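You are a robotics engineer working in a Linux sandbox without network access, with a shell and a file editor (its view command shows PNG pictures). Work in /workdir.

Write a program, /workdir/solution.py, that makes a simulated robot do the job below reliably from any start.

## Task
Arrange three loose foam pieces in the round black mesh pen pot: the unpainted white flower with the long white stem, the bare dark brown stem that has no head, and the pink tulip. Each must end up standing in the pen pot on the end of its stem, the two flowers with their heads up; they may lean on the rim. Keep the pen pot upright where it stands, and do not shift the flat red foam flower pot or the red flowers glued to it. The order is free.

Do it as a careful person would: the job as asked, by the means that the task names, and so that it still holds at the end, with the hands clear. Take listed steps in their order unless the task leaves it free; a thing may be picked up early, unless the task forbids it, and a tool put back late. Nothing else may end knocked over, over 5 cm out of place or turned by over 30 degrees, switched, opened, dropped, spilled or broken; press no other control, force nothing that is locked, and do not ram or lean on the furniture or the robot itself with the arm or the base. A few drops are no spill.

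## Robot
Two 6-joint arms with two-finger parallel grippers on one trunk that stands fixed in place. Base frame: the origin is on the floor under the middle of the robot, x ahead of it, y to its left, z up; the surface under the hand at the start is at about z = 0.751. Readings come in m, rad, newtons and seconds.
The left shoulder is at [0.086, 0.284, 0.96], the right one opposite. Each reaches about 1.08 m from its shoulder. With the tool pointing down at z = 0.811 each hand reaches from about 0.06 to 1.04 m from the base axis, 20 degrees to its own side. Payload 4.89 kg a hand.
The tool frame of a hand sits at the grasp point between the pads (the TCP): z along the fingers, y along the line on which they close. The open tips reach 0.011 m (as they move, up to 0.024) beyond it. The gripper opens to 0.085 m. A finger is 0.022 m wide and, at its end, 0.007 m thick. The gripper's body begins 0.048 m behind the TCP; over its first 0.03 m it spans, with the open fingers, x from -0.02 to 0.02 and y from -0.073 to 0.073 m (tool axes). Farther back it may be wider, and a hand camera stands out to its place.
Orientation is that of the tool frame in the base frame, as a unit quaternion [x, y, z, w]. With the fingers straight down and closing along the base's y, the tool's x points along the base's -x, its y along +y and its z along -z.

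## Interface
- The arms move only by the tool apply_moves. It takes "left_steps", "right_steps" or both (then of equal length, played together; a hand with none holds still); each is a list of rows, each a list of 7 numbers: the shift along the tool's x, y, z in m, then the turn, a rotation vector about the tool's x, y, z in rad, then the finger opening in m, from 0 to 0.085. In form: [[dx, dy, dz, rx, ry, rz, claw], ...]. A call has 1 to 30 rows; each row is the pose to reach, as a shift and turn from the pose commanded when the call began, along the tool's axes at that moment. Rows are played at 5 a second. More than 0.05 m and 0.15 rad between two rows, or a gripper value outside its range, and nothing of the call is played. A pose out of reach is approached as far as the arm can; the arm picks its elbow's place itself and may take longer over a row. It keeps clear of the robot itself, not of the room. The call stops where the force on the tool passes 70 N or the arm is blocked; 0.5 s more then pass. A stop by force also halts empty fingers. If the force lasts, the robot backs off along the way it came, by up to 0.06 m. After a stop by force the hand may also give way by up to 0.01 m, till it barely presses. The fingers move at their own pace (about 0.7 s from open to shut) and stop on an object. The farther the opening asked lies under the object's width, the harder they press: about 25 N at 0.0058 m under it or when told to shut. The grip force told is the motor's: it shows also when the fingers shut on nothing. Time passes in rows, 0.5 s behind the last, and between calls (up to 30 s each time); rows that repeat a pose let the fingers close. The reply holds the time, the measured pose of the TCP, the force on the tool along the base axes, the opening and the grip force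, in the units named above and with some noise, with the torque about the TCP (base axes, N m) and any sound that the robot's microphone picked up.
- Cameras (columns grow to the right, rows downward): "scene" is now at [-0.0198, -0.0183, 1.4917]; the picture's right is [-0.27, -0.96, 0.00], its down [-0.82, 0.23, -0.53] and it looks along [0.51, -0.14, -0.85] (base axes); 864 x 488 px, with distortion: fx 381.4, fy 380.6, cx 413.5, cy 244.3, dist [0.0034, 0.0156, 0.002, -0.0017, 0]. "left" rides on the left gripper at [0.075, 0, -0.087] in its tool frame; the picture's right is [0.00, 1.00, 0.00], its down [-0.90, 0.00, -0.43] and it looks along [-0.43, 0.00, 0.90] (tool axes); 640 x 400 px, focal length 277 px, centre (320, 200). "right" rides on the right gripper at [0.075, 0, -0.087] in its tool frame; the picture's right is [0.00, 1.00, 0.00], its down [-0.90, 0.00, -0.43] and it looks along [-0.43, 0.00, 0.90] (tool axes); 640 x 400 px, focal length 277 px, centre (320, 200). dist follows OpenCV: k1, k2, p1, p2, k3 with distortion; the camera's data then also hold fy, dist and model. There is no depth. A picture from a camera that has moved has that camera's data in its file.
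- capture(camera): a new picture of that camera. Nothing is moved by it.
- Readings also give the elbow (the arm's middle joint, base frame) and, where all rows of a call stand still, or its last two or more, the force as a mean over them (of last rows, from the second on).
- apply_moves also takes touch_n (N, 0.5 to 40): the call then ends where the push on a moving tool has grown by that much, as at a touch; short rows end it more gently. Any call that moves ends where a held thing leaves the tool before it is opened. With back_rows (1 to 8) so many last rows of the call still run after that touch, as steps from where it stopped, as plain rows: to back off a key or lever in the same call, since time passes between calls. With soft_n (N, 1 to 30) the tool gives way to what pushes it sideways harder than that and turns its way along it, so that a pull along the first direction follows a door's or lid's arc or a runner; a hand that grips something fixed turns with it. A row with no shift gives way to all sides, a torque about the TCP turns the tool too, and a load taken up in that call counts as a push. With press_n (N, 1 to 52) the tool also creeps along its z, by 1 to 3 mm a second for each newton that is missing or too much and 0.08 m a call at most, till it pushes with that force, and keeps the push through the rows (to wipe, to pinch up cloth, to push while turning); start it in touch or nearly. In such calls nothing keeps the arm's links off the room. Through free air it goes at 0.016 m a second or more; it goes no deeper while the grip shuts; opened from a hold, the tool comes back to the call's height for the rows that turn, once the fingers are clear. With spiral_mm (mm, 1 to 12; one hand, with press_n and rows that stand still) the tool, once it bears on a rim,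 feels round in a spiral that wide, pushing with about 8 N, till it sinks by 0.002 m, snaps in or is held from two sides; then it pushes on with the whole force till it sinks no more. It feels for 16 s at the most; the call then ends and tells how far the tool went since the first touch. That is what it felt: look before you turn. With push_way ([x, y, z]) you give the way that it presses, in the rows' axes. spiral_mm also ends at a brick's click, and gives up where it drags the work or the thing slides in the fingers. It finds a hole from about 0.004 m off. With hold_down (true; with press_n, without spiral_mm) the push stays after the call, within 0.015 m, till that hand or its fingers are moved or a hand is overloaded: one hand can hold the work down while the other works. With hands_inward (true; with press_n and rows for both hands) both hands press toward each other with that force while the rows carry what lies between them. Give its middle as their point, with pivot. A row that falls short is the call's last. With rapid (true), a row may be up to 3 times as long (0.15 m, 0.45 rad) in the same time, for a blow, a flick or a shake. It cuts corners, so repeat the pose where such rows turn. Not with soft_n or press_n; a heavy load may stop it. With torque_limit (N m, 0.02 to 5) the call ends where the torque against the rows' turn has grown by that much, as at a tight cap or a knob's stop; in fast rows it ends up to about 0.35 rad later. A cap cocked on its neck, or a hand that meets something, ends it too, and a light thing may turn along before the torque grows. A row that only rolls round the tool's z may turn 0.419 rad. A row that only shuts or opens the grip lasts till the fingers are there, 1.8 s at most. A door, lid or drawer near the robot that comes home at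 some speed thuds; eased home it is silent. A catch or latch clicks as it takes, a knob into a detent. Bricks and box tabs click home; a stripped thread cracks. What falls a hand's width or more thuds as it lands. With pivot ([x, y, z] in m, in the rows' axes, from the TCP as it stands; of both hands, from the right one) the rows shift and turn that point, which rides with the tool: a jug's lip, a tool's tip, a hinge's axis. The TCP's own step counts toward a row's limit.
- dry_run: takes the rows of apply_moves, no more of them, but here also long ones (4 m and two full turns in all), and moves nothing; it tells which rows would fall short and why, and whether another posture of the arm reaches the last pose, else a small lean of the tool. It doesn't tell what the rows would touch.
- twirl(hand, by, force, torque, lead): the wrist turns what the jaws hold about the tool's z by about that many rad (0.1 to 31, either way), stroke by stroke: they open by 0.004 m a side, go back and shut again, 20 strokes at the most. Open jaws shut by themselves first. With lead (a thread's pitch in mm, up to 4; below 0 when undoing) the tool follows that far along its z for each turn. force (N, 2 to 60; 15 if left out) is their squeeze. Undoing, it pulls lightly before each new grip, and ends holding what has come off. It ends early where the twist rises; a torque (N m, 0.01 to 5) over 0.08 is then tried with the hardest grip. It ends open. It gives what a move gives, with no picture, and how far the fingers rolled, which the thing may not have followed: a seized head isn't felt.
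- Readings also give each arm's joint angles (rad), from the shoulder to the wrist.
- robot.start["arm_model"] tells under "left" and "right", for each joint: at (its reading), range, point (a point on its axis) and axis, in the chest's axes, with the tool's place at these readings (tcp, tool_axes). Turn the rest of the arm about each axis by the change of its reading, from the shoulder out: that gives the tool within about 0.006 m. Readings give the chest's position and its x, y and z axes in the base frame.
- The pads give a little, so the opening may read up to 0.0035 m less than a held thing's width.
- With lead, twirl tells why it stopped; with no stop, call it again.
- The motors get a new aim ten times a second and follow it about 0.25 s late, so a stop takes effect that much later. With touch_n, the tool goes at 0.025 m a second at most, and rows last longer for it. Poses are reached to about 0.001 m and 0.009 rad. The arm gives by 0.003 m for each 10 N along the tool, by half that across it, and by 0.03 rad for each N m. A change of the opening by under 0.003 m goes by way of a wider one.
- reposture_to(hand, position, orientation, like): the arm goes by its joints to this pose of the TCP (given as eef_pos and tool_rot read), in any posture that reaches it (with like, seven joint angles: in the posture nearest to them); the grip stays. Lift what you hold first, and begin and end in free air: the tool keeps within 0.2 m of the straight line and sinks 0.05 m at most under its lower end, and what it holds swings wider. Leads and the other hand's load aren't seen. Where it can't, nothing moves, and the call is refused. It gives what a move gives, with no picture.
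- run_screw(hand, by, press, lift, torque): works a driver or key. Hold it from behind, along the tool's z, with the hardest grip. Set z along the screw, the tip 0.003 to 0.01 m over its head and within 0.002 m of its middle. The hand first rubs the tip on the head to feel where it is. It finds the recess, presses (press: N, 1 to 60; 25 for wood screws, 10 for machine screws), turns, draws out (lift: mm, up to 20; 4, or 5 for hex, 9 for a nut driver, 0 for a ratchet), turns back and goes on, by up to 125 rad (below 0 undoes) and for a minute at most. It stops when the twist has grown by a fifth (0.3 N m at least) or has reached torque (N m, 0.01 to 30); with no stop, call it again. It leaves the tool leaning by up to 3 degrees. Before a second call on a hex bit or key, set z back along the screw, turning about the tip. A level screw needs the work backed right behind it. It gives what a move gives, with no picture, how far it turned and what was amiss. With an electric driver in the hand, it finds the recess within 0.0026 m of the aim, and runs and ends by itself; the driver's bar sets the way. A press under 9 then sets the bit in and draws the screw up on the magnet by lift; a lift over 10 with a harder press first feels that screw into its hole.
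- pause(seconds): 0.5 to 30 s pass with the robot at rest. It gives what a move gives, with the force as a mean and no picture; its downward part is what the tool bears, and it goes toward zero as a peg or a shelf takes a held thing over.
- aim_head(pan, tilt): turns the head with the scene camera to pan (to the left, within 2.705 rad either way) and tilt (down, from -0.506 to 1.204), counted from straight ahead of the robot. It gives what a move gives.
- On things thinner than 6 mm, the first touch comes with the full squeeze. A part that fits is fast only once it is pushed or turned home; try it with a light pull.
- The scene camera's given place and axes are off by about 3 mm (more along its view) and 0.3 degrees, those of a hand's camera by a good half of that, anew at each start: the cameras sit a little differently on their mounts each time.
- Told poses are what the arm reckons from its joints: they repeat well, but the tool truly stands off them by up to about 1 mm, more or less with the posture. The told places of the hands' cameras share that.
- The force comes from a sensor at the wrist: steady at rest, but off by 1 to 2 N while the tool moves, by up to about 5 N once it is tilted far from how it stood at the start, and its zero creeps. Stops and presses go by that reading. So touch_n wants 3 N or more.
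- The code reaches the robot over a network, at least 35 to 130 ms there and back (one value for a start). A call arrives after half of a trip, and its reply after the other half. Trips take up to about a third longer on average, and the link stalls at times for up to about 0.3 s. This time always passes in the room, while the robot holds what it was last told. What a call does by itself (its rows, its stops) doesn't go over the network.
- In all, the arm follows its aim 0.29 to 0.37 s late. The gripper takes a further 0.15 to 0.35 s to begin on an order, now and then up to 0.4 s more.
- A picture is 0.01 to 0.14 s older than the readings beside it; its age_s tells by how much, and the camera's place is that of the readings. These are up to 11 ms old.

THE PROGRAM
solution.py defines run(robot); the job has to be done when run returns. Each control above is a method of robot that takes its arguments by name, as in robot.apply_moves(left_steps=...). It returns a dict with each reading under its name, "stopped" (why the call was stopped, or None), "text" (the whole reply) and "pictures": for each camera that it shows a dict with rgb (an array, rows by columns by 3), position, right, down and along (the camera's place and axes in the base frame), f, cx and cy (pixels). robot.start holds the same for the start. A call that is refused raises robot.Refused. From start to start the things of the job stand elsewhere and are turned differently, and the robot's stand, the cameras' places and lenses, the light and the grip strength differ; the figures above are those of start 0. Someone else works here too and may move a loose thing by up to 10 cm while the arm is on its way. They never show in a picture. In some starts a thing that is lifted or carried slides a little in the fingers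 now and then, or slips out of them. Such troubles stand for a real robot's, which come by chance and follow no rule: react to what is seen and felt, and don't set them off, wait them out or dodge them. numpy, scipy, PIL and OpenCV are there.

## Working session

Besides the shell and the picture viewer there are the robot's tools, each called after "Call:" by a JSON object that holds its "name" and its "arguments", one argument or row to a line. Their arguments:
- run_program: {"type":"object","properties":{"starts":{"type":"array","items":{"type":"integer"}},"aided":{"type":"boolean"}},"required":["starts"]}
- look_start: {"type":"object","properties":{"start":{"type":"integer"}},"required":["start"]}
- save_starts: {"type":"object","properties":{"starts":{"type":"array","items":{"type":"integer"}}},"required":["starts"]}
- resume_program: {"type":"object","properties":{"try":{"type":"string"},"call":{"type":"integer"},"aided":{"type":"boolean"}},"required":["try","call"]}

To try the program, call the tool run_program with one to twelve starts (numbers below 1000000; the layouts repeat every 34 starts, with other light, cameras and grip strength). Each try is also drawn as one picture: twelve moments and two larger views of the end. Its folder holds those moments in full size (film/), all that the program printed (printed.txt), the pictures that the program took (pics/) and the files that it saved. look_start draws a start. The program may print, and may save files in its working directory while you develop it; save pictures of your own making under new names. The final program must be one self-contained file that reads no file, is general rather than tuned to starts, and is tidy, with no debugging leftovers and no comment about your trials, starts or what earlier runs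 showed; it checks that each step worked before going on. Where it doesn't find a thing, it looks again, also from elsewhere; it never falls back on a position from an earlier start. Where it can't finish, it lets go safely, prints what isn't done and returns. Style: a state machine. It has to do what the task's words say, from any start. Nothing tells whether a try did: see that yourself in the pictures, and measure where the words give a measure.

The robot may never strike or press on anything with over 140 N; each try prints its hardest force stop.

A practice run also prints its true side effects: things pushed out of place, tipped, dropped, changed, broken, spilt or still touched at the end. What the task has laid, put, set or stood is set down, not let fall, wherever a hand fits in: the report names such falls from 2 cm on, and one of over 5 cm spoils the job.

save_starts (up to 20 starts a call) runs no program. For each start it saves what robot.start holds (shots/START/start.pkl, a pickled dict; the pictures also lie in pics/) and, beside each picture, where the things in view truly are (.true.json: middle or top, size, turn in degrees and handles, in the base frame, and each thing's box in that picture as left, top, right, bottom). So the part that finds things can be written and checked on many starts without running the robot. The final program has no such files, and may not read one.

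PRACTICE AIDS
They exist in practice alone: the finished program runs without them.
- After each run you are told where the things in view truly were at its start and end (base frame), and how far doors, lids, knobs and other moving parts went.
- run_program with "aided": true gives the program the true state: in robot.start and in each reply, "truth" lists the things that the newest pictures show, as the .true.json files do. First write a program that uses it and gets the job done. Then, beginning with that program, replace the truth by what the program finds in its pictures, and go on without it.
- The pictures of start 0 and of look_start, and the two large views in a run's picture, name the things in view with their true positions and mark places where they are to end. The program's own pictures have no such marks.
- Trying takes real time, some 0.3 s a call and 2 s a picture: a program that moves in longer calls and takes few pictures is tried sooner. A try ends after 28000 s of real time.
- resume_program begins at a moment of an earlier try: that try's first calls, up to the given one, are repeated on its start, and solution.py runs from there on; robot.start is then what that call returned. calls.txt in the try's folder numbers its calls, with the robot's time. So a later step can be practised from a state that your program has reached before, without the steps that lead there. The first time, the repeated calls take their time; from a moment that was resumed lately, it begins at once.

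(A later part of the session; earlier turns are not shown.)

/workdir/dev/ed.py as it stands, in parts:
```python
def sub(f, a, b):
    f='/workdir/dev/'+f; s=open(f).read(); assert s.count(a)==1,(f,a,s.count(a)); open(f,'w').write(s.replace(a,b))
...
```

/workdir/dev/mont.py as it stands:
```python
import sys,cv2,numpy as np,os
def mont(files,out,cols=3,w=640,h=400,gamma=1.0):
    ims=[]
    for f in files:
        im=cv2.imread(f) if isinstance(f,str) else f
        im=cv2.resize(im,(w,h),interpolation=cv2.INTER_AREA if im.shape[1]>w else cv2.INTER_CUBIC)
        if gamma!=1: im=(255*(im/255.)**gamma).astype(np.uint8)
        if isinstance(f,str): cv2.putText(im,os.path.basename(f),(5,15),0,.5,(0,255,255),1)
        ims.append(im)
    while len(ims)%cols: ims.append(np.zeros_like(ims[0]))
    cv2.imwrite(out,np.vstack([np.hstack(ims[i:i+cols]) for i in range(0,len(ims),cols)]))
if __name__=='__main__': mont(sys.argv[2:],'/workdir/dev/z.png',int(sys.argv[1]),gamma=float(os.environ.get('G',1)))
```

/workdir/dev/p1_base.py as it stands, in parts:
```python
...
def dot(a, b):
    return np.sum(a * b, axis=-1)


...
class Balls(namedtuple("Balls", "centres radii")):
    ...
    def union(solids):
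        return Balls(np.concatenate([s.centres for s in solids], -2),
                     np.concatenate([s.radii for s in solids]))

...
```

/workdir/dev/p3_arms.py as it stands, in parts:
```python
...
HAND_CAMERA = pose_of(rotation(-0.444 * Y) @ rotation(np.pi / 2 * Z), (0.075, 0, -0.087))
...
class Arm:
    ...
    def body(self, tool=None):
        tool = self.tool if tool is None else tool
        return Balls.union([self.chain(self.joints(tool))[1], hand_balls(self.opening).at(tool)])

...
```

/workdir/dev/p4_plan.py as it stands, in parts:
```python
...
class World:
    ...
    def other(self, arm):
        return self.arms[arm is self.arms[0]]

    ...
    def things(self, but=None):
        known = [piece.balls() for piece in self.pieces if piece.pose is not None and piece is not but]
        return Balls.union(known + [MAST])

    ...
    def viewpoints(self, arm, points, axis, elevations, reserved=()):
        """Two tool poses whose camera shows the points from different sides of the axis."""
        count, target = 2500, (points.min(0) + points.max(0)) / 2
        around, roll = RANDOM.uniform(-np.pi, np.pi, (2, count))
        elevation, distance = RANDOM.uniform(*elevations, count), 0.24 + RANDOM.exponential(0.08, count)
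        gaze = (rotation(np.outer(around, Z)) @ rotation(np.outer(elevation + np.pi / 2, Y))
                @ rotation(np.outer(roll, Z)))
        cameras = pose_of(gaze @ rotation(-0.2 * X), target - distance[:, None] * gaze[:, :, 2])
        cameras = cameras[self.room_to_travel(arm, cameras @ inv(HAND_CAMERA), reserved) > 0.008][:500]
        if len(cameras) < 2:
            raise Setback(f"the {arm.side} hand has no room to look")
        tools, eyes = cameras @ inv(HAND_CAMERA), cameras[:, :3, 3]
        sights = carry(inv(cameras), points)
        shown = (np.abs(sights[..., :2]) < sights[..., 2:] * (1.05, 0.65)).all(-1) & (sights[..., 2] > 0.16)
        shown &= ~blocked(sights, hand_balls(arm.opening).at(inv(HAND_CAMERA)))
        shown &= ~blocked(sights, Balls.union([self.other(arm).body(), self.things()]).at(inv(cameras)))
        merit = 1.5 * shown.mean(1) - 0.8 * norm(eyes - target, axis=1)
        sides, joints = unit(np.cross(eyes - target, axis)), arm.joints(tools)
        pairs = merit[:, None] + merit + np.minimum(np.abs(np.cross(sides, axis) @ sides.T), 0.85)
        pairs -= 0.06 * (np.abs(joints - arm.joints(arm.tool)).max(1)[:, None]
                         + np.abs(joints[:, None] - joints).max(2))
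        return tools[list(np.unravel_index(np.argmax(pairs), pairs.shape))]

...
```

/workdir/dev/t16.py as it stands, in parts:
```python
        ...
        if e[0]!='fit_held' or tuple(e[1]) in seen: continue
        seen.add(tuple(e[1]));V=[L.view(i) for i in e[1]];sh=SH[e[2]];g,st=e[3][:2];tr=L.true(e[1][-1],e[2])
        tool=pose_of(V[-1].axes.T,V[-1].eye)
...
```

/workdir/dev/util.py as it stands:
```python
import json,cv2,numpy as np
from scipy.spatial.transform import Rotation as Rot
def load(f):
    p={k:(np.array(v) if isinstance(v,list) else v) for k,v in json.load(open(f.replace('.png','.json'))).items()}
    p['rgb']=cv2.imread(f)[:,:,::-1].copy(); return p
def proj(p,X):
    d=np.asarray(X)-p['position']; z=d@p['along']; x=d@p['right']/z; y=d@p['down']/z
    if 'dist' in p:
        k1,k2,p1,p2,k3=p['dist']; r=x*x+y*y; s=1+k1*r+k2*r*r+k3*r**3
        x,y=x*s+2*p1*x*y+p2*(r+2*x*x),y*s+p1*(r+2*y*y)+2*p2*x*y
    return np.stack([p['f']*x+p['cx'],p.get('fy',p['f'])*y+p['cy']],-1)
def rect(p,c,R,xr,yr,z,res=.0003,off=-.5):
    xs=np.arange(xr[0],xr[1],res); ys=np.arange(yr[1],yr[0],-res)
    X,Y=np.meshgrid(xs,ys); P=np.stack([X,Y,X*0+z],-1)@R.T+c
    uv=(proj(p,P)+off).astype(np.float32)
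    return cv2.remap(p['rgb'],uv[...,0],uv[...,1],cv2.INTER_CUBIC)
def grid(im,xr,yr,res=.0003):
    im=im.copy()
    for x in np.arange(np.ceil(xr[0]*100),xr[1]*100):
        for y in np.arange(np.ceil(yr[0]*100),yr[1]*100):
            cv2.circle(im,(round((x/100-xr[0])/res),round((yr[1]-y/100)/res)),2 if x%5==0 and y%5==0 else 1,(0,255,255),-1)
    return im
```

```bash
cd /workdir/dev && cat p2_vision.py; cat build.sh; cat t8.py; cat t28.py
```

```text
# ------------------------------------------------------------------------ vision

Sighting = namedtuple("Sighting", "rating pose")
UNSEEN = Sighting(0.0, None)
GLIMPSED, RECOGNISED, CONFIRMED = 0.33, 0.42, 0.52    # ratings of a sighting
STALK_SEEN, HEAD_SEEN, HELD_SEEN, POT_SEEN = 0.29, 0.18, 0.52, 0.12    # least contrasts


def blocked(sights, body):
    """Which lines from the origin meet the body on their way; balls round the origin do not count."""
    grazing = dot(body.centres, body.centres) - body.radii ** 2
    grazing = np.sqrt(np.where(grazing > 0, grazing, np.inf))
    along = unit(sights) @ np.swapaxes(body.centres, -1, -2)
    return ((along > grazing[..., None, :]) & (along < norm(sights, axis=-1, keepdims=True) - 0.03)).any(-1)


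class View:
    """A picture as maps of colour cues, with the robot's own body blanked out.

    The cues are made of logarithms and are only compared between neighbouring points,
    so exposure, shade and colour cast cancel.
    """

    def __init__(self, picture, mount_error=(0, 0, 0), body=None):
        self.axes = np.array([picture["right"], picture["down"], picture["along"]], float)
        self.eye = np.array(picture["position"], float) + np.asarray(mount_error) @ self.axes
        self.focal = np.array([picture["f"], picture.get("fy", picture["f"])])
        self.centre = np.array([picture["cx"], picture["cy"]]) - 0.5
        self.lens = np.array(picture.get("dist", np.zeros(5)), float)
        smooth = cv2.GaussianBlur(np.asarray(picture["rgb"], np.float32), (0, 0), 0.6)
        self.colours = np.log(smooth + 6)
        red, green, blue = cv2.split(self.colours)
        light, warm, cool = (red + green + blue) / 3, red - green, blue - green
        yellow = warm / 2 - cool
        rosy = np.clip(5 * warm - 1.7, 0, 1) * np.clip((light - 3.5) / 0.6, 0, 1)
        self.cues = np.stack([
            (0.3 * green + 0.7 * blue) / 0.55,
            (np.minimum(warm + cool, 0.12) - 0.12 * light - 0.15 * np.maximum(warm, 0.45)) / 0.2,
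            rosy * np.clip(cool - 0.2 * warm + 0.14, 0, 0.35) / 0.09,
            rosy * np.clip(warm + cool, 0, 0.6) / 0.25,
            (-yellow - 0.25 * light) / 0.35,
            np.clip((yellow - 0.15) / 0.2, 0, 1) * (warm < 0.55)])
        self.cues[:, [0, -1]] = np.nan
        if body is not None:
            self._blank(body)

    def _blank(self, body, cell=4):
        rows, columns = self.cues.shape[1:]
        pixels = np.mgrid[cell / 2:columns:cell, cell / 2:rows:cell].T
        ideal = cv2.undistortPoints(((pixels - self.centre) / self.focal).reshape(-1, 1, 2),
                                    np.eye(3), self.lens)[:, 0]
        sights = np.c_[ideal, np.ones(len(ideal))] @ self.axes
        hidden = blocked(sights, body.at(shift(-self.eye))).reshape(pixels.shape[:2]).astype(np.uint8)
        self.cues[:, cv2.resize(hidden, (columns, rows)) > 0] = np.nan

    def pixels(self, points):
        local = ((points - self.eye) @ self.axes.T).astype(np.float32)
        depth = np.maximum(local[..., 2], 1e-4)
        x, y = np.clip(local[..., 0] / depth, -2, 2), np.clip(local[..., 1] / depth, -2, 2)
        if self.lens.any():
            k1, k2, p1, p2, k3 = self.lens.tolist()
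            r2 = np.minimum(x * x + y * y, 3)
            radial = 1 + r2 * (k1 + r2 * (k2 + r2 * k3))
            x, y = (x * radial + 2 * p1 * x * y + p2 * (r2 + 2 * x * x),
                    y * radial + p1 * (r2 + 2 * y * y) + 2 * p2 * x * y)
        (fx, fy), (cx, cy) = self.focal.tolist(), self.centre.tolist()
        return fx * x + cx, fy * y + cy

    def cue_at(self, points, cue):
        """The cue (one, or one a column) where points (a, b, 3) show; NaN out of sight."""
        rows, columns = self.cues.shape[1:]
        u, v = self.pixels(points)
        v = np.clip(v, 0, rows - 1) + np.asarray(cue, np.float32) * np.float32(rows)
        return cv2.remap(self.cues.reshape(-1, columns), u, v, cv2.INTER_LINEAR, borderValue=np.nan)

    def contrast(self, poses, inner, outer, cues, any_edge=False):
        """For each pose and pair, from -1 to 1: is the cue stronger at the inner point?

        With any_edge, a step from an even colour to any other colour counts nearly as much.
        """
        if not len(inner):
            return np.zeros((len(poses), 0))
        found = np.tanh(self.cue_at(carry(poses, inner), cues) - self.cue_at(carry(poses, outer), cues))
        if not any_edge:
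            return found
        deeper = inner + 0.002 * unit(inner - outer)
        here, there, within = (cv2.remap(self.colours, *self.pixels(carry(poses, points)), cv2.INTER_LINEAR)
                               for points in (inner, outer, deeper))
        step = norm(here - there, axis=-1) - 1.5 * norm(here - within, axis=-1)
        return np.maximum(found, 0.9 * np.tanh(step / 0.25))


def mean_shown(values, weights):
    """Weighted mean of the values that are not NaN, or NaN if too few are left."""
    shown = ~np.isnan(values)
    if weights[shown].sum() <= 0.2 * weights.sum():
        return np.nan
    return np.average(values[shown], weights=weights[shown])


def find_mount_error(picture, tool):
    """How far a hand camera sits from its told place, from the edges of the open pads."""
    (near, far), (back, tip) = (0.0443, 0.0494), (-0.0265, 0.0078)
    edges = [(y, z, way, 0) for y, way in ((near, -1), (far, 1))
             for z in np.linspace(back + 0.002, tip - 0.002, 6)]
    edges += [(y, z, 0, way) for z, way in ((back, -1.5), (tip, 2))
              for y in np.linspace(near + 0.001, far - 0.001, 4)]
    points, reach = np.array([[(FINGER_HALF_WIDTH, side * y, z), (0, side * size * dy, size * dz)]
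                              for (y, z, dy, dz), side, size
                              in product(edges, (1, -1), (0.0003, 0.001))]).swapaxes(0, 1)
    view = View(picture)

    def score(errors):
        found = view.contrast(shift(-errors @ view.axes) @ tool, points - reach, points + reach, PALE)
        return np.abs(np.nan_to_num(found)).mean(1)

    errors = np.array([climb(score, (0.0015, 0.0015, 0.0025)) for _ in range(3)])
    return errors[np.argmax(score(errors))]


def sight_piece(view, shape, centre, radius, flip):
    """Likely level poses of a shape within radius of centre and at its height, best first."""
    cell, half = 0.004, np.array([52, 14])
    ticks = np.arange(-radius - 0.2, radius + 0.2, cell)
    within = np.hypot(*np.meshgrid(ticks, ticks)) < radius

    def stencil(draw, points, *style):
        cells = np.round(carry(flip, points)[:, :2] / cell).astype(np.int32) + half
        return draw(np.zeros(2 * half[::-1] + 1, np.float32), [cells], *style)

    line = stencil(cv2.polylines, shape.spine, False, 1)
    beyond = sum(stencil(cv2.polylines, shape.middle(x) + np.outer((0.008, 0.03), way), False, 1)
                 for x, way, _ in shape.ends)
    stalk = (line - 2 * beyond) / line.sum()
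    if len(shape.head):
        head = stencil(cv2.fillPoly, shape.head, 1)
        ring = cv2.dilate(head, np.ones((5, 5))) - head
        blob = head / head.sum() - ring / ring.sum()

    found = []
    for yaw in np.radians(np.arange(0, 180, 2.5)):
        axes = rotation(yaw * Z)
        grid = centre + ticks[None, :, None] * axes[:, 0] + ticks[:, None, None] * axes[:, 1]
        strip, wood, bloom = (view.cue_at(grid, cue) for cue in
                              (shape.front if flip[2, 2] > 0 else PALE, WOOD, shape.head_cue))
        ridge = np.tanh(strip - np.maximum(np.roll(strip, 4, 0), np.roll(strip, -4, 0)))
        ridge *= 0.4 + 0.6 * np.minimum(np.roll(wood, 6, 0), np.roll(wood, -6, 0))
        ridge = np.maximum(np.nan_to_num(ridge), 0)
        bloom[np.isnan(bloom)] = np.nansum(bloom) / max(np.isfinite(bloom).sum(), 1)
        for way, turned in ((1, FLIPS[0]), (-1, FLIPS[1])):
            response = cv2.filter2D(ridge, -1, stalk[::way, ::way])
            if len(shape.head):
                headed = np.tanh(0.5 * cv2.filter2D(bloom, -1, blob[::way, ::way]))
                response = (response + 0.3) * np.maximum(headed, 0) ** 2
            _, peak, _, (column, row) = cv2.minMaxLoc(response * within)
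            found.append((peak, pose_of(axes, grid[row, column]) @ turned @ flip))

    found.sort(key=lambda entry: -entry[0])
    best = []
    for peak, pose in found:
        if peak > max(0.03, 0.6 * found[0][0]) and all(parted(shape, pose, b) > 0.03 for b in best):
            best.append(pose)
    return best[:5]


def parted(shape, pose, other):
    """The farthest that any point of the shape lies apart in two poses."""
    return norm(carry(pose, shape.balls.centres) - carry(other, shape.balls.centres), axis=-1).max(-1)


def upright(pose):
    return abs(pose[2, 0]) > 0.6


def probes_in(view, shape, pose):
    """The shape's probes for this view.

    Once it is upright, pink need not be told from red, and what is down in the pot shows badly.
    """
    inner, outer, cues, weights, parts = shape.probes(carry(inv(pose), view.eye[None])[0], view.focal[0])
    if upright(pose):
        cues = np.where(cues == PINK, ROSY, cues)
        weights = weights * np.where(carry(pose, inner)[:, 2] < POT_RIM, 0.3 * (parts >= STALK), 1)
    return inner, outer, cues, weights, parts


def match_piece(view, shape, pose, any_edge=False):
    """The mean contrast at the foot, the top, the stalk and its weakest half; NaN out of sight."""
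    inner, outer, cues, weights, parts = probes_in(view, shape, pose)
    found = view.contrast(pose[None], inner, outer, cues, any_edge)[0]
    foot, top, *stretches = (mean_shown(found[parts == n], weights[parts == n]) for n in range(STALK + 8))
    stretches = sorted(value for value in stretches if not np.isnan(value))
    weakest = np.mean(stretches[:len(stretches) // 2]) if len(stretches) > 2 else np.nan
    return np.maximum([foot, top, mean_shown(found[parts >= STALK], weights[parts >= STALK]), weakest], 0)


def seems_glued(view, shape, pose):
    """Whether a stem lies off the bare table and runs up to something red, as the bouquet's do."""
    beside = carry(pose @ shift(np.outer((-0.025, 0.025), Y)), shape.spine)
    beyond = carry(pose, np.array([shape.middle(x) + np.outer(np.linspace(-0.02, 0.1, 13), way)
                                   for x, way, _ in shape.ends]))
    return (view.cue_at(beside, WOOD) > 0.5).mean() < 0.3 and (view.cue_at(beyond, ROSY) > 1).sum() > 2


def rate_lying(views, shape, pose):
    """From 0 to 1, how surely all views show the whole stalk, and one the head or both ends."""
    by_colour, by_edge = (np.array([match_piece(view, shape, pose, any_edge) for view in views])
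                          for any_edge in (False, True))
    found = (by_colour + by_edge) / 2
    stalk = np.nan_to_num(found[:, WEAKEST], nan=0.1).prod() ** (1 / len(views))
    if shape.front == PALE or pose[2, 2] < 0:
        stalk **= 2    # bare foam stands out far more than paint
    if len(shape.head):
        return np.sqrt(stalk * np.fmax.reduce(by_colour[:, TOP], initial=0))
    if any(seems_glued(view, shape, pose) for view in views):
        return 0.0
    return np.sqrt(stalk * np.fmax.reduce(found[:, [FOOT, TOP]], initial=0).min())


def rate_upright(views, shape, pose, end, any_edge):
    """From 0 to 1, how well the views show the stalk on average, and the best of them this end."""
    found = np.array([match_piece(view, shape, pose, any_edge) for view in views])
    stalk = np.nan_to_num(mean_shown(found[:, STALK], np.ones(len(views))))
    return np.sqrt(stalk * np.fmax.reduce(found[:, end], initial=0))


def rate_edges(views, shape, pose):
    """How well an upright shape's outline follows edges in the views, whatever their colours."""
    found = np.array([match_piece(view, shape, pose, True) for view in views])
    return np.nan_to_num(mean_shown(found, np.broadcast_to((1, 1, 4, 0), found.shape)))


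def agreement(view, shape, near):
    """A function that gives the summed contrast for poses, over the probes that show at this one."""
    inner, outer, cues, weights, _ = probes_in(view, shape, near)
    shown = np.isfinite(view.contrast(near[None], inner, outer, cues)[0])
    pairs, weights = (inner[shown], outer[shown], cues[shown], upright(near)), weights[shown] / weights.sum()
    return lambda poses: np.maximum(np.nan_to_num(view.contrast(poses, *pairs), nan=0.3), -0.2) @ weights


def fit_piece(views, shape, guess, slide, turn, pivot=(0, 0, 0), tries=2, penalty=lambda poses: 0):
    """The pose near guess whose edges suit the views best, less a penalty for unlikely poses.

    slide and turn are the expected errors along and about the shape's own axes.
    """
    spread = np.r_[np.broadcast_to(slide, 3), np.broadcast_to(turn, 3)] + 1e-6
    pivot = shift(pivot)

    def moved(pose, steps):
        return pose @ pivot @ pose_of(rotation(steps[..., 3:]), steps[..., :3]) @ inv(pivot)

    def scorer(around):
        judges = [agreement(view, shape, moved(guess, around)) for view in views]

        def score(steps):
            steps = around + steps
            poses = moved(guess, steps)
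            strain = 0.004 * dot(steps / spread, steps / spread)
            return sum(judge(poses) for judge in judges) - strain - penalty(poses)
        return score

    results = []
    for _ in range(tries):
        rough = climb(scorer(np.zeros(6)), spread, rounds=9)
        score = scorer(rough)
        fine = climb(score, np.minimum(spread / 2, (0.003, 0.002, 0.002, 0.08, 0.015, 0.015)),
                     rounds=9, crowd=96)
        results.append((score(fine[None])[0], rough + fine))
    return moved(guess, max(results, key=lambda entry: entry[0])[1])


def find_lying(views, shape, centre, radius, any_face, rivals, doubted=()):
    """Search round centre for a shape that lies flat on the table or askew on other things.

    Rivals are solids that it must not be mistaken for; doubted poses have misled before.
    """
    flat = TABLE + shape.thickness / 2
    beds = {flat: ((0.005, 0.004, 0), (0, 0, 0.03)),
            TABLE + 0.05: ((0.006, 0.006, 0.012), (0.3, 0.09, 0.04))}
    if any_face or len(views) > 1:
        beds[TABLE + 0.025] = ((0.008, 0.008, 0.012), (0.3, 0.15, 0.05))
    best, eye = UNSEEN, views[-1].eye
    rivals = [rival.at(shift(-eye)).grown(0.005) for rival in rivals]
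    for height, flip in product(beds, FLIPS[[0, 2] if any_face else [0]]):
        for guess in sight_piece(views[-1], shape, np.r_[centre[:2], height], radius, flip):
            pose = fit_piece(views, shape, guess, *beds[height], tries=len(views))
            spine = carry(pose, shape.spine)
            if any(blocked(2 * (spine - eye), rival).mean() > 0.6 for rival in rivals):
                continue
            likelihood = 1 if height == flat else 0.92 if spine[:, 2].max() > flat + 0.01 else 0.7
            doubts = sum(norm((pose - other)[:2, 3]) < 0.05 for other in doubted)
            rating = likelihood * 0.85 ** doubts * rate_lying(views, shape, pose)
            if rating > best.rating:
                best = Sighting(rating, pose)
    return best


def fit_held(views, shape, guess, station):
    """The pose of a gripped shape, which can slide and swivel between the pads."""
    pivot, best = shape.middle(station), UNSEEN
    for swivel, slack in [(0, 1), (0, 2)] + [(turn, 2) for turn in np.linspace(-1.35, 1.35, 10)]:
        pose = guess @ pose_of(rotation(swivel * np.cross(Z, shape.tangent(station))), pivot) @ shift(-pivot)
        pose = fit_piece(views, shape, pose, (0.005 * slack, 0.0008, 0.002 * slack),
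                         (0.05, 0.06 * slack, 0.015 + 0.05 * abs(swivel)), pivot, tries=1 if swivel else 3)
        rating = rate_edges(views, shape, pose) * (1 - 0.02 * slack - 0.1 * abs(swivel))
        if rating >= best.rating:
            best = Sighting(rating, pose)
    return best.pose


def lower_end(shape, pose):
    """The end that the shape would stand on: its middle and which part it is."""
    foot, top = carry(pose, shape.spine[[0, -1]])
    return (top, TOP) if top[2] < foot[2] and not len(shape.head) else (foot, FOOT)


def find_standing(views, shape, guess, pot):
    """Search for a shape that has settled in the pot, ever farther from where it was left."""
    foot, lower = lower_end(shape, guess)
    upper, pivot = (TOP, shape.spine[8]) if lower == FOOT else (FOOT, shape.spine[-9])
    tip = carry(inv(guess), foot[None])

    def penalty(poses):
        feet = carry(poses, tip)[:, 0] - pot
        astray = np.hypot(np.maximum(norm(feet[:, :2], axis=1) - POT_INSIDE + 0.005, 0), feet[:, 2] - 0.009)
        return 0.12 * np.tanh(astray / 0.02)

    best, closest = UNSEEN, -1
    for attempt in range(30):
        wild = min(attempt / 12, 1)
        swing = shift(pot) @ pose_of(rotation(RANDOM.normal(0, 0.05 * attempt) * Z)) @ shift(-pot)
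        along = unit(guess[:3, 3] - foot)
        sink = rotation(unit(np.cross(Z, along)) * wild * RANDOM.uniform() * (0.65 - np.arccos(along[2])))
        twist = rotation(RANDOM.normal(0, 0.7 * wild) * along)
        pose = swing @ shift(foot) @ pose_of(sink @ twist) @ shift(-foot) @ guess
        for slide, turn in (((0.005, 0.006, 0.006), 0.08), ((0.008, 0.002, 0.002), 0.02)):
            pose = fit_piece(views, shape, pose, slide, (0.3, turn, turn), pivot, 1, penalty)
        rating = rate_upright(views, shape, pose, upper, any_edge=False)
        closeness = rating + 2 * rate_edges(views, shape, pose) - penalty(pose[None])[0]
        if closeness > closest:
            best, closest = Sighting(rating, pose), closeness
        if attempt >= 5 and best.rating > max(0.7 - 0.015 * attempt, 0.5):
            break
    return best


def pot_contrast(view, places):
    """Contrast at the edge of the pot's dark floor and on both sides of its rim."""
    ring = heading(np.linspace(0, 2 * np.pi, 28, endpoint=False))
    rim = (POT_OUTSIDE - 0.0012, POT_RIM - TABLE - 0.002)
    pairs = [((POT_OUTSIDE - reach, 0.003), (POT_OUTSIDE + 0.001 + reach, 0.003))
             for reach in (0.001, 0.004, 0.009)]
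    pairs += [(rim, (rim[0] + reach, rim[1])) for reach in (-0.005, 0.003, 0.007)]
    inner, outer = (np.concatenate([radius * ring + height * Z for radius, height in side])
                    for side in zip(*pairs))
    return view.contrast(shift(places), inner, outer, MESH)


def match_pot(view, place):
    found = pot_contrast(view, place[None])[0]
    return np.nan_to_num(mean_shown(found, np.ones(len(found))))


def fit_pot(views, guess, slide):
    def score(steps):
        places = guess + steps @ [X, Y]
        return sum(np.nan_to_num(pot_contrast(view, places)).mean(1) for view in views)
    return guess + climb(score, (slide, slide), rounds=8, crowd=64) @ [X, Y]


def sight_pot(view, centre, radius):
    """Likely places of the pot within radius of centre, best first."""
    ticks = np.arange(-radius, radius, 0.006)
    grid = np.stack(np.meshgrid(centre[0] + ticks, centre[1] + ticks, TABLE), -1)[:, :, 0]
    scores = np.concatenate([np.nan_to_num(pot_contrast(view, row)).mean(1) for row in grid])
    places, best = grid.reshape(-1, 3), []
    while len(best) < 3 and scores.max() > POT_SEEN:
        best.append(fit_pot([view], places[np.argmax(scores)], 0.004))
        scores[norm(places - best[-1], axis=1) < 0.06] = 0
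    return sorted(best, key=lambda place: -match_pot(view, place))


def find_pot_near(views, guess):
    """The pot's place at or near the guess, or None unless all the views show it."""
    places = [fit_pot(views, place, 0.004) for place in [guess, *sight_pot(views[-1], guess, 0.13)]]
    scores = np.array([min(match_pot(view, place) for view in views) for place in places])
    scores[0] *= 1.3
    return places[scores.argmax()] if scores.max() > POT_SEEN else None


def pot_points(place):
    ring = place + POT_OUTSIDE * heading(np.arange(4) * np.pi / 2)
    return np.r_[ring, ring + (POT_RIM - TABLE) * Z]


cd /workdir/dev; cat p[1-5]_*.py > ../solution.py; [ "$1" = final ] || cat tracing.txt >> ../solution.py; python3 -c "import sys;sys.dont_write_bytecode=True;sys.path.insert(0,'..');import solution"; wc -l ../solution.py
from dbg import *
pots=pickle.load(open('pots.pkl','rb'))
rg=np.random.default_rng(int(sys.argv[1]))
jit=float(sys.argv[2])
def go(w,a,g,tag):
    t=time.time();p=w.route(a,g);st=inv(np.r_[a.tool[None],p[:-1]])@p
    assert norm(st[:,:3,3],axis=1).max()<.045 and norm(turn_of(st),axis=1).max()<.12 and np.abs(p[-1]-g).max()<1e-4
    a.tool=p[-1];t=time.time()-t
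    return f' {tag}{len(p)}'+(f'({t:.1f}s)' if t>.7 else '')
class FV:
    def cue_at(s,c,k): return (c[...,0]<T[TULIP][0,3]-.12)*1.
for i in range(int(sys.argv[1])%2,34,2):
    class R: start=pickle.load(open(f'../shots/{i}/start.pkl','rb'))
    w=World(R);T=shot_truth(i);w.pot=pots[i]+np.r_[rg.normal(0,jit/2,2),0]
    for p in w.pieces:p.pose=shift(np.r_[rg.normal(0,jit,2),0])@T[p.shape]@pose_of(rotation(Z*rg.normal(0,jit*10)*(p.shape is not TULIP)))
    print(i,'pot',w.pot[:2],''.join(go(w,a,a.rest,'park') for a in w.arms))
    for p in w.waiting():
        s='   '+p.shape.name[:5];t0=time.time()
        try:
            a=w.nearer_arm(p.pose[:3,3])
            for v in w.viewpoints(a,p.balls().centres,p.pose[:3,0],(.95,1.4)): s+=go(w,a,v,'v')
            t=time.time()
            with w.supposing(): pl=w.plan(p)
            if not pl.pick:
                with w.supposing(): k,pp=w.plan_shift(p,FV())
                s+=f' SHIFT {k.arm.side} {k.station:.2f} {pp[:2,3]-p.pose[:2,3]}'
                a.tool=a.rest;a=k.arm;a.tool=pick_tools(p,k.grip)[3];p.pose=pp;g=pick_tools(p,k.grip)[3];p.pose=None;a.load=p.shape.balls.at(inv(k.grip));s+=go(w,a,g,'mv');a.load=None;p.pose=pp
                with w.supposing(): pl=w.plan(p)
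            k=pl.pick;s+=f' {k.arm.side} tilt {np.arccos(abs(k.grip[2,2])):.2f} A{int((k.symmetry@k.grip)[0,0]>0)} st {k.station} {time.time()-t:.1f}s'
            if k.arm is not a:s+=go(w,a,a.rest,'PARK')
            a=k.arm;o=w.other(a);tl=pick_tools(p,k.grip);a.opening=.03;s+=go(w,a,tl[0],'appr')
            a.tool=tl[3];a.opening=.015;a.load=p.shape.balls.at(inv(k.grip));p.pose=None
            st=w.plan_stand(p,k,pl.stand.way)
            if st is None: raise Setback('no stand')
            s+=go(w,a,st.hover@k.grip,'carry')
            z=a.tool[:3,2];s+=f' score {st.score*1000:.1f} handaz {np.degrees(np.arctan2(-z[1],-z[0])):.0f}'
            res=[a.body(x) for x in(st.deep@k.grip,st.settled@k.grip,backed_off(st.settled@k.grip))]+[p.shape.balls.at(x) for x in (st.halfway,st.settled)]
            pts=np.r_[carry(st.hover@k.symmetry,p.shape.spine[:13:2]),pot_points(w.pot)]
            vs=w.viewpoints(o,pts,Z,(.65,1.05),res)
            for v in vs: s+=go(w,o,v,'o')
            e=(vs@HAND_CAMERA)[:,:3,3]-w.pot-.12*Z;s+=f' az {np.degrees(np.arctan2(e[:,1],e[:,0])).round()} d {norm(e,axis=1).round(2)}'
            st=w.plan_stand(p,k,pl.stand.way)
            if st is None: raise Setback('no stand 2')
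            s+=go(w,a,st.hover@k.grip,'align')
            a.load=None;a.opening=.044;p.pose=st.settled;p.status=Status.STANDING;a.tool=backed_off(st.settled@k.grip)
            pts=np.concatenate([q.balls().centres[::2] for q in w.pieces if q.status is Status.STANDING]+[pot_points(w.pot)])
            for v in w.viewpoints(o,pts,Z,(.7,1.15)): s+=go(w,o,v,'v')
            for b in w.arms: s+=go(w,b,b.rest,'park');b.opening=.085
        except Setback as e:
            s+=' FAIL '+str(e)
            for a in w.arms:a.tool=a.rest;a.load=None
        print(s,f'{time.time()-t0:.1f}s',flush=True)
from dbg import *
for d,n in [('009_start16','b'),('008_start2','b'),('008_start2','p'),('008_start2','w'),('012_start7','p'),('012_start23','p'),('012_start34','b'),('012_start26','b'),('012_start25','w'),('012_start13','w')]:
    L=getlog(d)
    for k,e in enumerate([e for e in L.ev if e[0]=='fit_held' and e[2][0]==n][:3]):
        sh=SH[e[2]];V=[L.view(i) for i in e[1]]
        if e[3] is None:
            if k: break
            st=.06*np.sign(e[5][2,0]);gs=[e[5]@pose_of(rotation(a*np.cross(Z,sh.tangent(st))),sh.middle(st))@shift(-sh.middle(st)) for a in np.linspace(-1.5,1.5,61)];g=max(gs,key=lambda p:abs(p[2,0]))
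        else: g,st=e[3]
        t=time.process_time();P=fit_held(V,sh,g,st);print(d[1:3],d[9:],n,len(V),f'moved {parted(sh,P,g)*1000:.0f} r {rate_edges(V,sh,P):.2f}',((P[:3,3]-L.true(e[1][-1],e[2]))*1000).round(),end=' | ')
    print(f'{time.process_time()-t:.1f}s')
```

```bash
cd /workdir/dev && cat tracing.txt; cat dbg.py; cat f.sh; cat ed.py; cat ov.py; ls /workdir /workdir/dev
```

```text
# ---- development tracing (not part of the final program)
import pickle, time, functools
np.set_printoptions(precision=3, suppress=True, linewidth=220)
import builtins
_TF = open("trace.txt", "w", buffering=1)
def tprint(*a): builtins.print(*a, file=_TF)
def print(*a): builtins.print(*a); tprint("!!", *a)
LOG = []; TRUE = {}; NPIC = [0]; CLOCK = [0]
NAMES = {"pink tulip": "foam tulip", "white flower": "unpainted foam flower", "brown stem": "foam stem"}
def _err(shape, pose):
    t = TRUE.get(NAMES[shape.name])
    if pose is None: return "None"
    s = f"at {pose[:3,3]} ax {pose[:3,0].round(2)} n {pose[:3,2].round(2)}"
    return s + (f" ERR {((pose[:3,3]-t['centre'])*1000).round(1)}" if t and 'centre' in t else "")
class Spy:
    def __init__(s, r): s.r = r; s.start = r.start; s.Refused = r.Refused; s.n = 0
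    def __getattr__(s, k):
        def f(**kw):
            o = getattr(s.r, k)(**kw); s.n += 1; NPIC[0] = s.n
            for t in o.get("truth", []) or []: TRUE[t["name"]] = t
            if k == "apply_moves":
                h = "left" if "left_steps" in kw else "right"; CLOCK[0] = o["clock"]
                tprint(f"      #{s.n} {h[0]} {len(kw[h+'_steps'])} {o[h+'_eef_pos']} o {o[h+'_opening']} {o[h+'_finger_force']} F {o[h+'_contact_force']} q {o[h+'_joint angles']}", o["stopped"] or "", [l for l in o["text"].splitlines() if "sound" in l.lower() or "short" in l.lower()] or "")
            return o
        return f
_vi = View.__init__
def _view(self, picture, mount_error=(0, 0, 0), body=None):
    _vi(self, picture, mount_error, body)
    self.id = NPIC[0]
    if body is not None:
        p = dict(picture); p["rgb"] = cv2.imencode(".png", np.asarray(p["rgb"], np.uint8))[1]
        LOG.append(("view", self.id, p, np.array(mount_error), tuple(body), {k: TRUE.get(k) for k in [*NAMES.values(), "pen pot"]}))
View.__init__ = _view
def _wrap(name):
    f = globals()[name]
    def g(views, *a, **k):
        t = time.process_time(); r = f(views, *a, **k); t = time.process_time() - t; ids = [v.id for v in views]
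        if name == "find_pot_near":
            tr = TRUE.get("pen pot"); tr = tr and tr.get("centre", tr.get("top"))
            tprint("   ", name, ids, r, "" if r is None else np.array([match_pot(v, r) for v in views]), f"ERR {((r[:2]-tr[:2])*1000).round(1)}" if tr and r is not None else "")
            LOG.append((name, ids, None, a, k, r))
        else:
            pose = r.pose if isinstance(r, Sighting) else r
            tprint("   ", name, ids, a[0].name, f"{r.rating:.2f}" if isinstance(r, Sighting) else f"foot moved {((lower_end(a[0], r)[0]-lower_end(a[0], a[1])[0])*1000).round(1)} gain {rate_edges(views[:1], a[0], a[1]):.2f}>{rate_edges(views[:1], a[0], r):.2f}", _err(a[0], pose),
                  "" if pose is None else np.array([match_piece(v, a[0], pose, name=="fit_held") for v in views]).round(2).tolist(),
                  f"foot {((lower_end(a[0], pose)[0]-a[2])*1000).round()}" if name == "find_standing" and pose is not None else "", f"{t:.1f}s")
            LOG.append((name, ids, a[0].name, [[tuple(y) if isinstance(y, Balls) else y for y in x] if isinstance(x, list) else x for x in a[1:]], k, pose))
        return r
    globals()[name] = g
for _n in ("find_lying", "fit_held", "find_standing", "find_pot_near"): _wrap(_n)
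def _state(name):
    f = getattr(Job, name)
    def g(self, *a):
        tprint(f"== {name} t={CLOCK[0]} cpu={time.process_time():.0f}")
        try: return f(self, *a)
        finally:
            if name == "check_unmoved":
                tprint("    ", _err(self.piece.shape, self.piece.pose), np.round(match_piece(self.views[-1], self.piece.shape, self.piece.pose), 2))
                LOG.append((name, [NPIC[0]], self.piece.shape.name, [], {}, self.piece.pose))
            if name in ("approach", "aim") and self.stand and self.pick:
                k = self.pick; tprint(f"    plan {k.arm.side} tilt {np.arccos(abs(k.grip[2,2])):.2f} A{int((k.symmetry@k.grip)[0,0]>0)} st {k.station} score {self.stand.score*1000:.1f} way {np.degrees(self.stand.way):.0f} lean at {self.stand.leaning[:3,3]}")
            if name == "prepare": tprint(self.mount_errors)
    setattr(Job, name, g)
for _n in [s.name.lower() for s in State][:-1] + ["check_unmoved"]: _state(_n)
def run(robot):
    try: Job(Spy(robot)).run()
    finally: pickle.dump(LOG, open("log.pkl", "wb"))
import sys,glob,time,pickle,json,os
sys.path.insert(0,'/workdir/dev')
for _f in sorted(glob.glob('/workdir/dev/p[0-9]_*.py')): exec(compile(open(_f).read(),_f,'exec'))
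from util import load,rect,grid
from mont import mont
np.set_printoptions(precision=3,suppress=True,linewidth=200)
def draw(im,view,shape,pose,col=(0,255,0),k=1):
    pts=shape.outline[0]
    for z,c in((1,col),(-1,(0,200,255))):
        u,v=view.pixels(carry(pose,pts+z*Z*shape.thickness/2))
        for a,b in zip(u,v): cv2.circle(im,(int(((a+.5)*k-.5)*16),int(((b+.5)*k-.5)*16)),10*k,c,-1,cv2.LINE_AA,4)
def drawpot(im,view,p,k=1):
    for h in(0,.098):
        u,v=view.pixels(p+heading(np.linspace(0,6.28,20))*.04+h*Z)
        for a,b in zip(u,v): cv2.circle(im,(int(((a+.5)*k-.5)*16),int(((b+.5)*k-.5)*16)),10*k,(255,0,255),-1,cv2.LINE_AA,4)
RT=Rotation.from_matrix([[-0.9988, -0.016, 0.0459], [0.0329, -0.918, 0.3951], [0.0358, 0.3961, 0.9175]]).as_matrix()
def shot_truth(i):
    t={}
    for c in ['scene','left','right']:
        for a in json.load(open(f'/workdir/shots/{i}/pics/000_{c}.true.json'))['things']: t[a['name']]=a
    return truth_poses(t)
def truth_poses(t):
    o={}
    a=t['foam stem'];o[BROWN_STEM]=pose_of(rotation(np.radians(a['yaw'])*Z),a['centre'])@pose_of(rotation(-.044*Z))
    a=t['unpainted foam flower'];o[WHITE_FLOWER]=pose_of(rotation(np.radians(a['yaw']+90)*Z),a['centre'])
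    o[TULIP]=pose_of(RT,t['foam tulip']['centre'])
    a=t.get('pen pot');o['pot']=None if a is None else np.r_[a.get('centre',a.get('top'))[:2],TABLE]
    return o
SH={s.name:s for s in(TULIP,WHITE_FLOWER,BROWN_STEM)}
TN={"pink tulip": "foam tulip", "white flower": "unpainted foam flower", "brown stem": "foam stem"}
class Log:
    def __init__(s,d):
        L=pickle.load(open(f'/workdir/runs/{d}/log.pkl','rb'));s.pics={e[1]:e for e in L if e[0]=='view'};s.ev=[e for e in L if e[0]!='view']
    def pic(s,i):
        p=dict(s.pics[i][2]);p['rgb']=cv2.imdecode(p['rgb'],1);return p
    def view(s,i):
        e=s.pics[i];v=View(s.pic(i),e[3],Balls(*e[4]));v.id=i;return v
    def true(s,i,name):
        t=s.pics[i][5].get(TN.get(name,name));return None if not t else np.array(t.get('centre',t.get('top')))
    def overlay(s,i,items,crop=True,size=(480,400)):
        v=s.view(i);k=2;im=(255*(s.pic(i)['rgb'][...,::-1]/255)**.8).astype(np.uint8)
        im[np.isnan(v.cues[0])]//=np.array([1,2,2],np.uint8)
        im=cv2.resize(im,None,fx=k,fy=k,interpolation=cv2.INTER_CUBIC);P=[]
        for sh,pose in items:
            if pose is None: continue
            if sh is None: drawpot(im,v,pose,k);P.append(pot_points(pose))
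            else: draw(im,v,sh,pose,k=k);P.append(carry(pose,sh.balls.centres))
        if crop and P:
            u,w=v.pixels(np.concatenate(P));H,W=im.shape[:2];u=np.clip(u*k,0,W);w=np.clip(w*k,0,H)
            h=min(max(np.ptp(w),np.ptp(u)*size[1]/size[0])+80,H);ww=h*size[0]/size[1]
            x0=int(np.clip((u.min()+u.max()-ww)/2,0,W-ww));y0=int(np.clip((w.min()+w.max()-h)/2,0,H-h));im=im[y0:y0+int(h),x0:x0+int(ww)]
        im=cv2.resize(im,size,interpolation=cv2.INTER_AREA);cv2.putText(im,str(i),(5,15),0,.5,(0,255,255),1);return im
import re
class PLog(Log):
    "views rebuilt from pics/ and trace.txt"
    def __init__(s,d):
        s.d=D=f'/workdir/runs/{d}';ids=[int(l.split()[0]) for l in open(D+'/calls.txt') if 'capture' in l]
        fs=[f for f in sorted(glob.glob(D+'/pics/*.png')) if '/000_' not in f];assert len(fs)==len(ids),(len(fs),len(ids));s.f=dict(zip(ids,fs));s.q=[];s.ev=[];s.T={}
        class R: start=pickle.load(open('/workdir/shots/0/start.pkl','rb'))
        s.w=World(R);num=lambda t:np.array([float(x) for x in t.replace(',',' ').split()])
        for l in open(D+'/trace.txt'):
            if l.startswith("{'scene'"): s.me=eval(l,{'array':np.array})
            m=re.match(r' +#(\d+) (\w) .* o (\S+) .* q \[(.*?)\]',l)
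            if m: s.q.append((int(m[1]),m[2],float(m[3]),num(m[4])[[0,1,3,4,5,6]]))
            m=re.match(r' +(\w+) \[(.*?)\] (\w+ \w+) .*at \[(.*?)\] ax \[(.*?)\] n \[(.*?)\]',l)
            if m:
                e=re.search(r'ERR \[(.*?)\]',l)
                if e: s.T[int(num(m[2])[-1]),m[3]]=num(m[4])-num(e[1])/1000
                x=unit(num(m[5]));y=unit(np.cross(num(m[6]),x));s.ev.append((m[1],[int(i) for i in num(m[2])],m[3],None,None,pose_of(np.c_[x,y,np.cross(x,y)],num(m[4]))))
    def pic(s,i):
        p=json.load(open(s.f[i][:-3]+'json'));p['rgb']=cv2.imread(s.f[i])[...,::-1];return p
    def view(s,i):
        B=[]
        for a in s.w.arms:
            q=[e for e in s.q if e[0]<i and e[1]==a.side[0]][-1];a.opening=q[2];B.append(a.body(a.chain(q[3])[0]))
        v=View(s.pic(i),s.me[s.f[i].split('_')[-1][:-4]],Balls.union(B));v.id=i;return v
    def true(s,i,name): return s.T.get((i,name))
def getlog(d): return PLog(d) if d.startswith('009') else Log(d)
def alldirs(): return [d for d in sorted(os.listdir('/workdir/runs')) if os.path.exists(f'/workdir/runs/{d}/log.pkl') and d[:3]>='007']
grep -vE '^ +#|find_pot_near|^== (recover|check|inspect|approach|survey|carry|aim|lower|find|prep)|^\{' /workdir/runs/$1/trace.txt | sed -E 's/ +/ /g; s/([^0-9])0\.([0-9])/\1.\2/g; s/ n \[[^]]* (-?)[.0-9]+ ?\]/ n\1/; s/find_//' | cut -c1-175
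def sub(f, a, b):
    f='/workdir/dev/'+f; s=open(f).read(); assert s.count(a)==1,(f,a,s.count(a)); open(f,'w').write(s.replace(a,b))
def span(f, a, z, b):
    """replace from the start of a up to (not including) z"""
    f='/workdir/dev/'+f; s=open(f).read(); assert s.count(a)==1,(f,a,s.count(a)); i=s.index(a); j=s.index(z,i+len(a)); open(f,'w').write(s[:i]+b+s[j:])
from dbg import *
ims=[]
for a in sys.argv[2:]:
    if 'start' in a: L=Log(a);continue
    i=int(a);items={}
    for e in L.ev:
        if i in e[1]: items[e[2]]=e[5]
    ims.append(L.overlay(i,[(SH.get(k),v) for k,v in items.items()]))
mont(ims,'z.png',int(sys.argv[1]),480,400)
/workdir:
dev
pics
runs
shots
solution.py
start0

/workdir/dev:
a.txt
b.txt
base0.py
build.sh
dbg.py
e.py
ed.py
exp_head.py
f.sh
held.py
m0.png
m12.png
m18.png
m24.png
m30.png
m6.png
mont.py
o1.txt
o2.txt
ov.py
p1_base.py
p2_vision.py
p3_arms.py
p4_plan.py
p5_job.py
pots.pkl
r1.pkl
r2.pkl
rows.pkl
shapes0.py
sol_012.py
t1.py
t10.py
t11.py
t12.py
t13.py
t14.py
t15.py
t16.py
t17.py
t18.py
t19.py
t2.py
t20.py
t21.py
t22.py
t23.py
t24.py
t25.py
t26.py
t27.py
t28.py
t3.py
t4.py
t5.py
t6.py
t7.py
t8.py
t9.py
trace.txt
tracing.txt
util.py
z.png
z2.png
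```

```bash
cd /workdir/dev && export OMP_NUM_THREADS=1 OPENBLAS_NUM_THREADS=1 && python3 - <<'E'
from ed import *
sub('p4_plan.py','''        tools, eyes = cameras @ inv(HAND_CAMERA), cameras[:, :3, 3]
''','''        tools, eyes, other = cameras @ inv(HAND_CAMERA), cameras[:, :3, 3], self.other(arm)
''')
sub('p4_plan.py','Balls.union([self.other(arm).body(), self.things()])','Balls.union([other.body(), self.things()])')
sub('p4_plan.py','''        return tools[list(np.unravel''','''        if other.load:    # spare the hand the way round the other's load
            flank = dot(tools[:, :3, 3] - other.tool[:3, 3], other.tool[:3, 1]) > 0
            pairs -= flank[:, None] != flank
        return tools[list(np.unravel''')
sub('t28.py','g,st=e[3]','g,st=e[3][:2]')
E
(python3 t8.py 0 0.0 > o1.txt 2>&1 &  python3 t8.py 1 0.0 > o2.txt 2>&1; wait); grep -c . o1.txt o2.txt; grep -h -E 'FAIL|SHIFT|Error' o1.txt o2.txt; head -24 o1.txt
```

```text
o1.txt:68
o2.txt:68
   white v11 v11 FAIL it lies where neither hand can take it 3.7s
   pink  v13 v11 FAIL it lies where neither hand can take it 0.2s
   white v11 v13 SHIFT right 0.00 [0.006 0.002] mv35 right tilt 0.60 A0 st 0.03 0.6s appr6 carry16 score 22.8 handaz -93 o10 o12 az [103.  42.] d [0.43 0.26] align4 v6 v11 park22 park18 1.2s
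0 pot [0.358 0.102]  park10 park7
   brown v18 v11 left tilt 0.25 A1 st 0.06 2.5s appr16 carry25 score 26.3 handaz 64 o10 o11 az [-60.  11.] d [0.3  0.27] align1 v2 v9 park13 park13 3.1s
   pink  v17 v12 right tilt 0.60 A0 st -0.018 1.4s PARK22 appr30 carry23 score 23.1 handaz -92 o11 o22 az [ 58. -21.] d [0.31 0.38] align1 v14 v11 park19 park14 2.3s
   white v11 v10 right tilt 0.60 A0 st 0.03 0.6s appr20 carry16 score 20.9 handaz -95 o12 o9 az [100.  25.] d [0.34 0.34] align2 v5 v9 park11 park19 1.5s
2 pot [0.497 0.22 ]  park8 park8
   brown v10 v18 right tilt 0.45 A0 st 0.06 2.3s PARK17 appr16 carry30 score 25.7 handaz -80 o17 o11 az [85. 27.] d [0.31 0.28] align2 v3 v8 park8 park15 3.4s
   pink  v14 v11 right tilt 0.60 A0 st -0.018 1.4s PARK15 appr30 carry25 score 22.5 handaz -98 o7 o22 az [166.  75.] d [0.28 0.29] align3 v14 v8 park14 park16 2.2s
   white v11 v10 right tilt 0.60 A0 st 0.03 0.5s appr12 carry26 score 23.4 handaz -89 o22 o14 az [72. 17.] d [0.27 0.31] align2 v7 v11 park13 park23 1.3s
4 pot [0.457 0.089]  park9 park9
   brown v15 v11 left tilt 0.60 A0 st -0.06 2.5s appr15 carry22 score 23.5 handaz 122 o12 o9 az [-106. -171.] d [0.31 0.27] align1 v4 v7 park12 park16 3.1s
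   pink  v15 v11 right tilt 0.60 A0 st -0.018 1.6s appr44 carry19 score 20.8 handaz -62 o12 o9 az [105.  39.] d [0.38 0.31] align1 v15 v9 park12 park19 2.2s
   white v9 v13 right tilt 0.45 A0 st 0.03 0.6s appr10 carry17 score 22.8 handaz -58 o6 o16 az [111.  36.] d [0.37 0.3 ] align1 v10 v8 park17 park27 1.3s
6 pot [0.425 0.083]  park6 park7
   brown v9 v14 left tilt 0.45 A0 st -0.06 2.5s appr16 carry19 score 26.4 handaz 77 o11 o9 az [-57.   5.] d [0.28 0.29] align1 v14 v7 park16 park12 3.2s
   pink  v16 v11 right tilt 0.45 A0 st -0.018 1.2s appr39 carry26 score 23.3 handaz -110 o14 o25 az [ 72. 150.] d [0.36 0.25] align1 v9 v10 park8 park13 2.2s
   white v9 v10 right tilt 0.45 A0 st 0.03 0.4s appr17 carry18 score 22.4 handaz -98 o15 o11 az [75.  9.] d [0.34 0.3 ] align1 v25 v8 park20 park21 1.1s
8 pot [0.311 0.057]  park7 park8
   brown v11 v19 left tilt 0.60 A0 st 0.06 1.6s appr22 carry20 score 19.6 handaz -40 o15 o11 az [ -98. -164.] d [0.32 0.28] align1 v3 v9 park21 park15 2.4s
   pink  v16 v11 right tilt 0.60 A0 st 0.01 1.1s PARK13 appr30 carry25 score 21.1 handaz -98 o11 o7 az [ 40. -25.] d [0.34 0.38] align1 v19 v7 park10 park14 1.9s
   white v11 v13 right tilt 0.10 A1 st -0.005 0.1s appr11 carry20 score 20.9 handaz -43 o10 o13 az [107.   9.] d [0.28 0.34] align1 v14 v9 park9 park13 0.8s
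10 pot [0.529 0.068]  park10 park11
   brown v11 v10 left tilt 0.60 A0 st -0.06 2.1s appr16 carry15 score 25.4 handaz 62 o11 o9 az [-68. -10.] d [0.31 0.31] align1 v12 v6 park18 park12 2.7s
   pink  v12 v12 left tilt 0.30 A0 st -0.018 0.4s PARK16 appr32 carry18 score 17.0 handaz 67 o10 o9 az [-88. -25.] d [0.29 0.28] align2 v8 v6 park27 park18 1.1s
   white v11 v11 FAIL it lies where neither hand can take it 3.7s
```

```bash
cd /workdir/dev && export OMP_NUM_THREADS=1 OPENBLAS_NUM_THREADS=1 && (python3 t28.py > a.txt 2>&1 & python3 t8.py 3 0.02 > b.txt 2>&1; wait); cat a.txt; grep -h -E 'FAIL|SHIFT|Error' b.txt
```

```text
09 16 b 3 moved 139 r 0.68 [ 4.  3. -2.] | 2.2s
08 2 b 3 moved 21 r 0.84 [ 4. -2. -1.] | 08 2 b 3 moved 21 r 0.84 [ 4. -2. -1.] | 08 2 b 2 moved 5 r 0.83 [ 2.  1. -4.] | 1.4s
08 2 p 3 moved 17 r 0.80 [-2.  1.  1.] | 08 2 p 3 moved 17 r 0.80 [-1.  1.  1.] | 08 2 p 2 moved 5 r 0.86 [-2.  2. -3.] | 1.2s
08 2 w 3 moved 12 r 0.75 [-0.  0.  1.] | 08 2 w 3 moved 11 r 0.75 [-0.  0.  1.] | 08 2 w 2 moved 15 r 0.74 [  2.  -3. -13.] | 1.2s
12 7 p 3 moved 50 r 0.83 [-1. -0.  1.] | 12 7 p 3 moved 3 r 0.77 [-2.  1.  1.] | 12 7 p 2 moved 4 r 0.84 [-0. -1. -2.] | 1.2s
12 23 p 3 moved 49 r 0.75 [ 1. -2.  2.] | 12 23 p 3 moved 24 r 0.75 [1. 0. 3.] | 12 23 p 2 moved 4 r 0.73 [2. 0. 2.] | 1.3s
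12 34 b 3 moved 197 r 0.42 [ 261. -153. 1038.] | 1.6s
12 26 b 3 moved 21 r 0.80 [4. 3. 1.] | 12 26 b 2 moved 2 r 0.80 [ 3.  2. -1.] | 12 26 b 2 moved 3 r 0.85 [ 4.  3. -2.] | 1.7s
12 25 w 3 moved 5 r 0.81 [-1. -1. -1.] | 12 25 w 2 moved 3 r 0.88 [-1. -1. -3.] | 12 25 w 2 moved 3 r 0.90 [-1. -1. -4.] | 1.6s
12 13 w 3 moved 8 r 0.72 [ 1. -0. -1.] | 12 13 w 2 moved 4 r 0.81 [ 1.  0. -4.] | 12 13 w 2 moved 7 r 0.77 [  1.   2. -10.] | 1.9s
   brown v11 v16 left tilt 0.40 A1 st -0.06 2.1s appr9 carry23 score 17.9 handaz -69 o6 o6 az [-123. -146.] d [0.5  0.58] align2 v16 v7 FAIL the left arm has no clear way 3.9s
   pink  v13 v11 FAIL it lies where neither hand can take it 0.4s
   white v9 v11 SHIFT right 0.00 [ 0.003 -0.008] mv36 right tilt 0.60 A0 st 0.03 0.7s appr6 carry16 score 23.8 handaz -72 o10 o17 az [93. 25.] d [0.27 0.3 ] align1 v13 v5 park15 park23 1.4s
   white v19 v12 SHIFT right 0.00 [0.002 0.013] mv21 right tilt 0.60 A0 st 0.03 0.9s appr30 carry20 score 20.0 handaz -72 o14 o7 az [74. 17.] d [0.34 0.31] align1 v16 v7 park10 park25 1.4s
```

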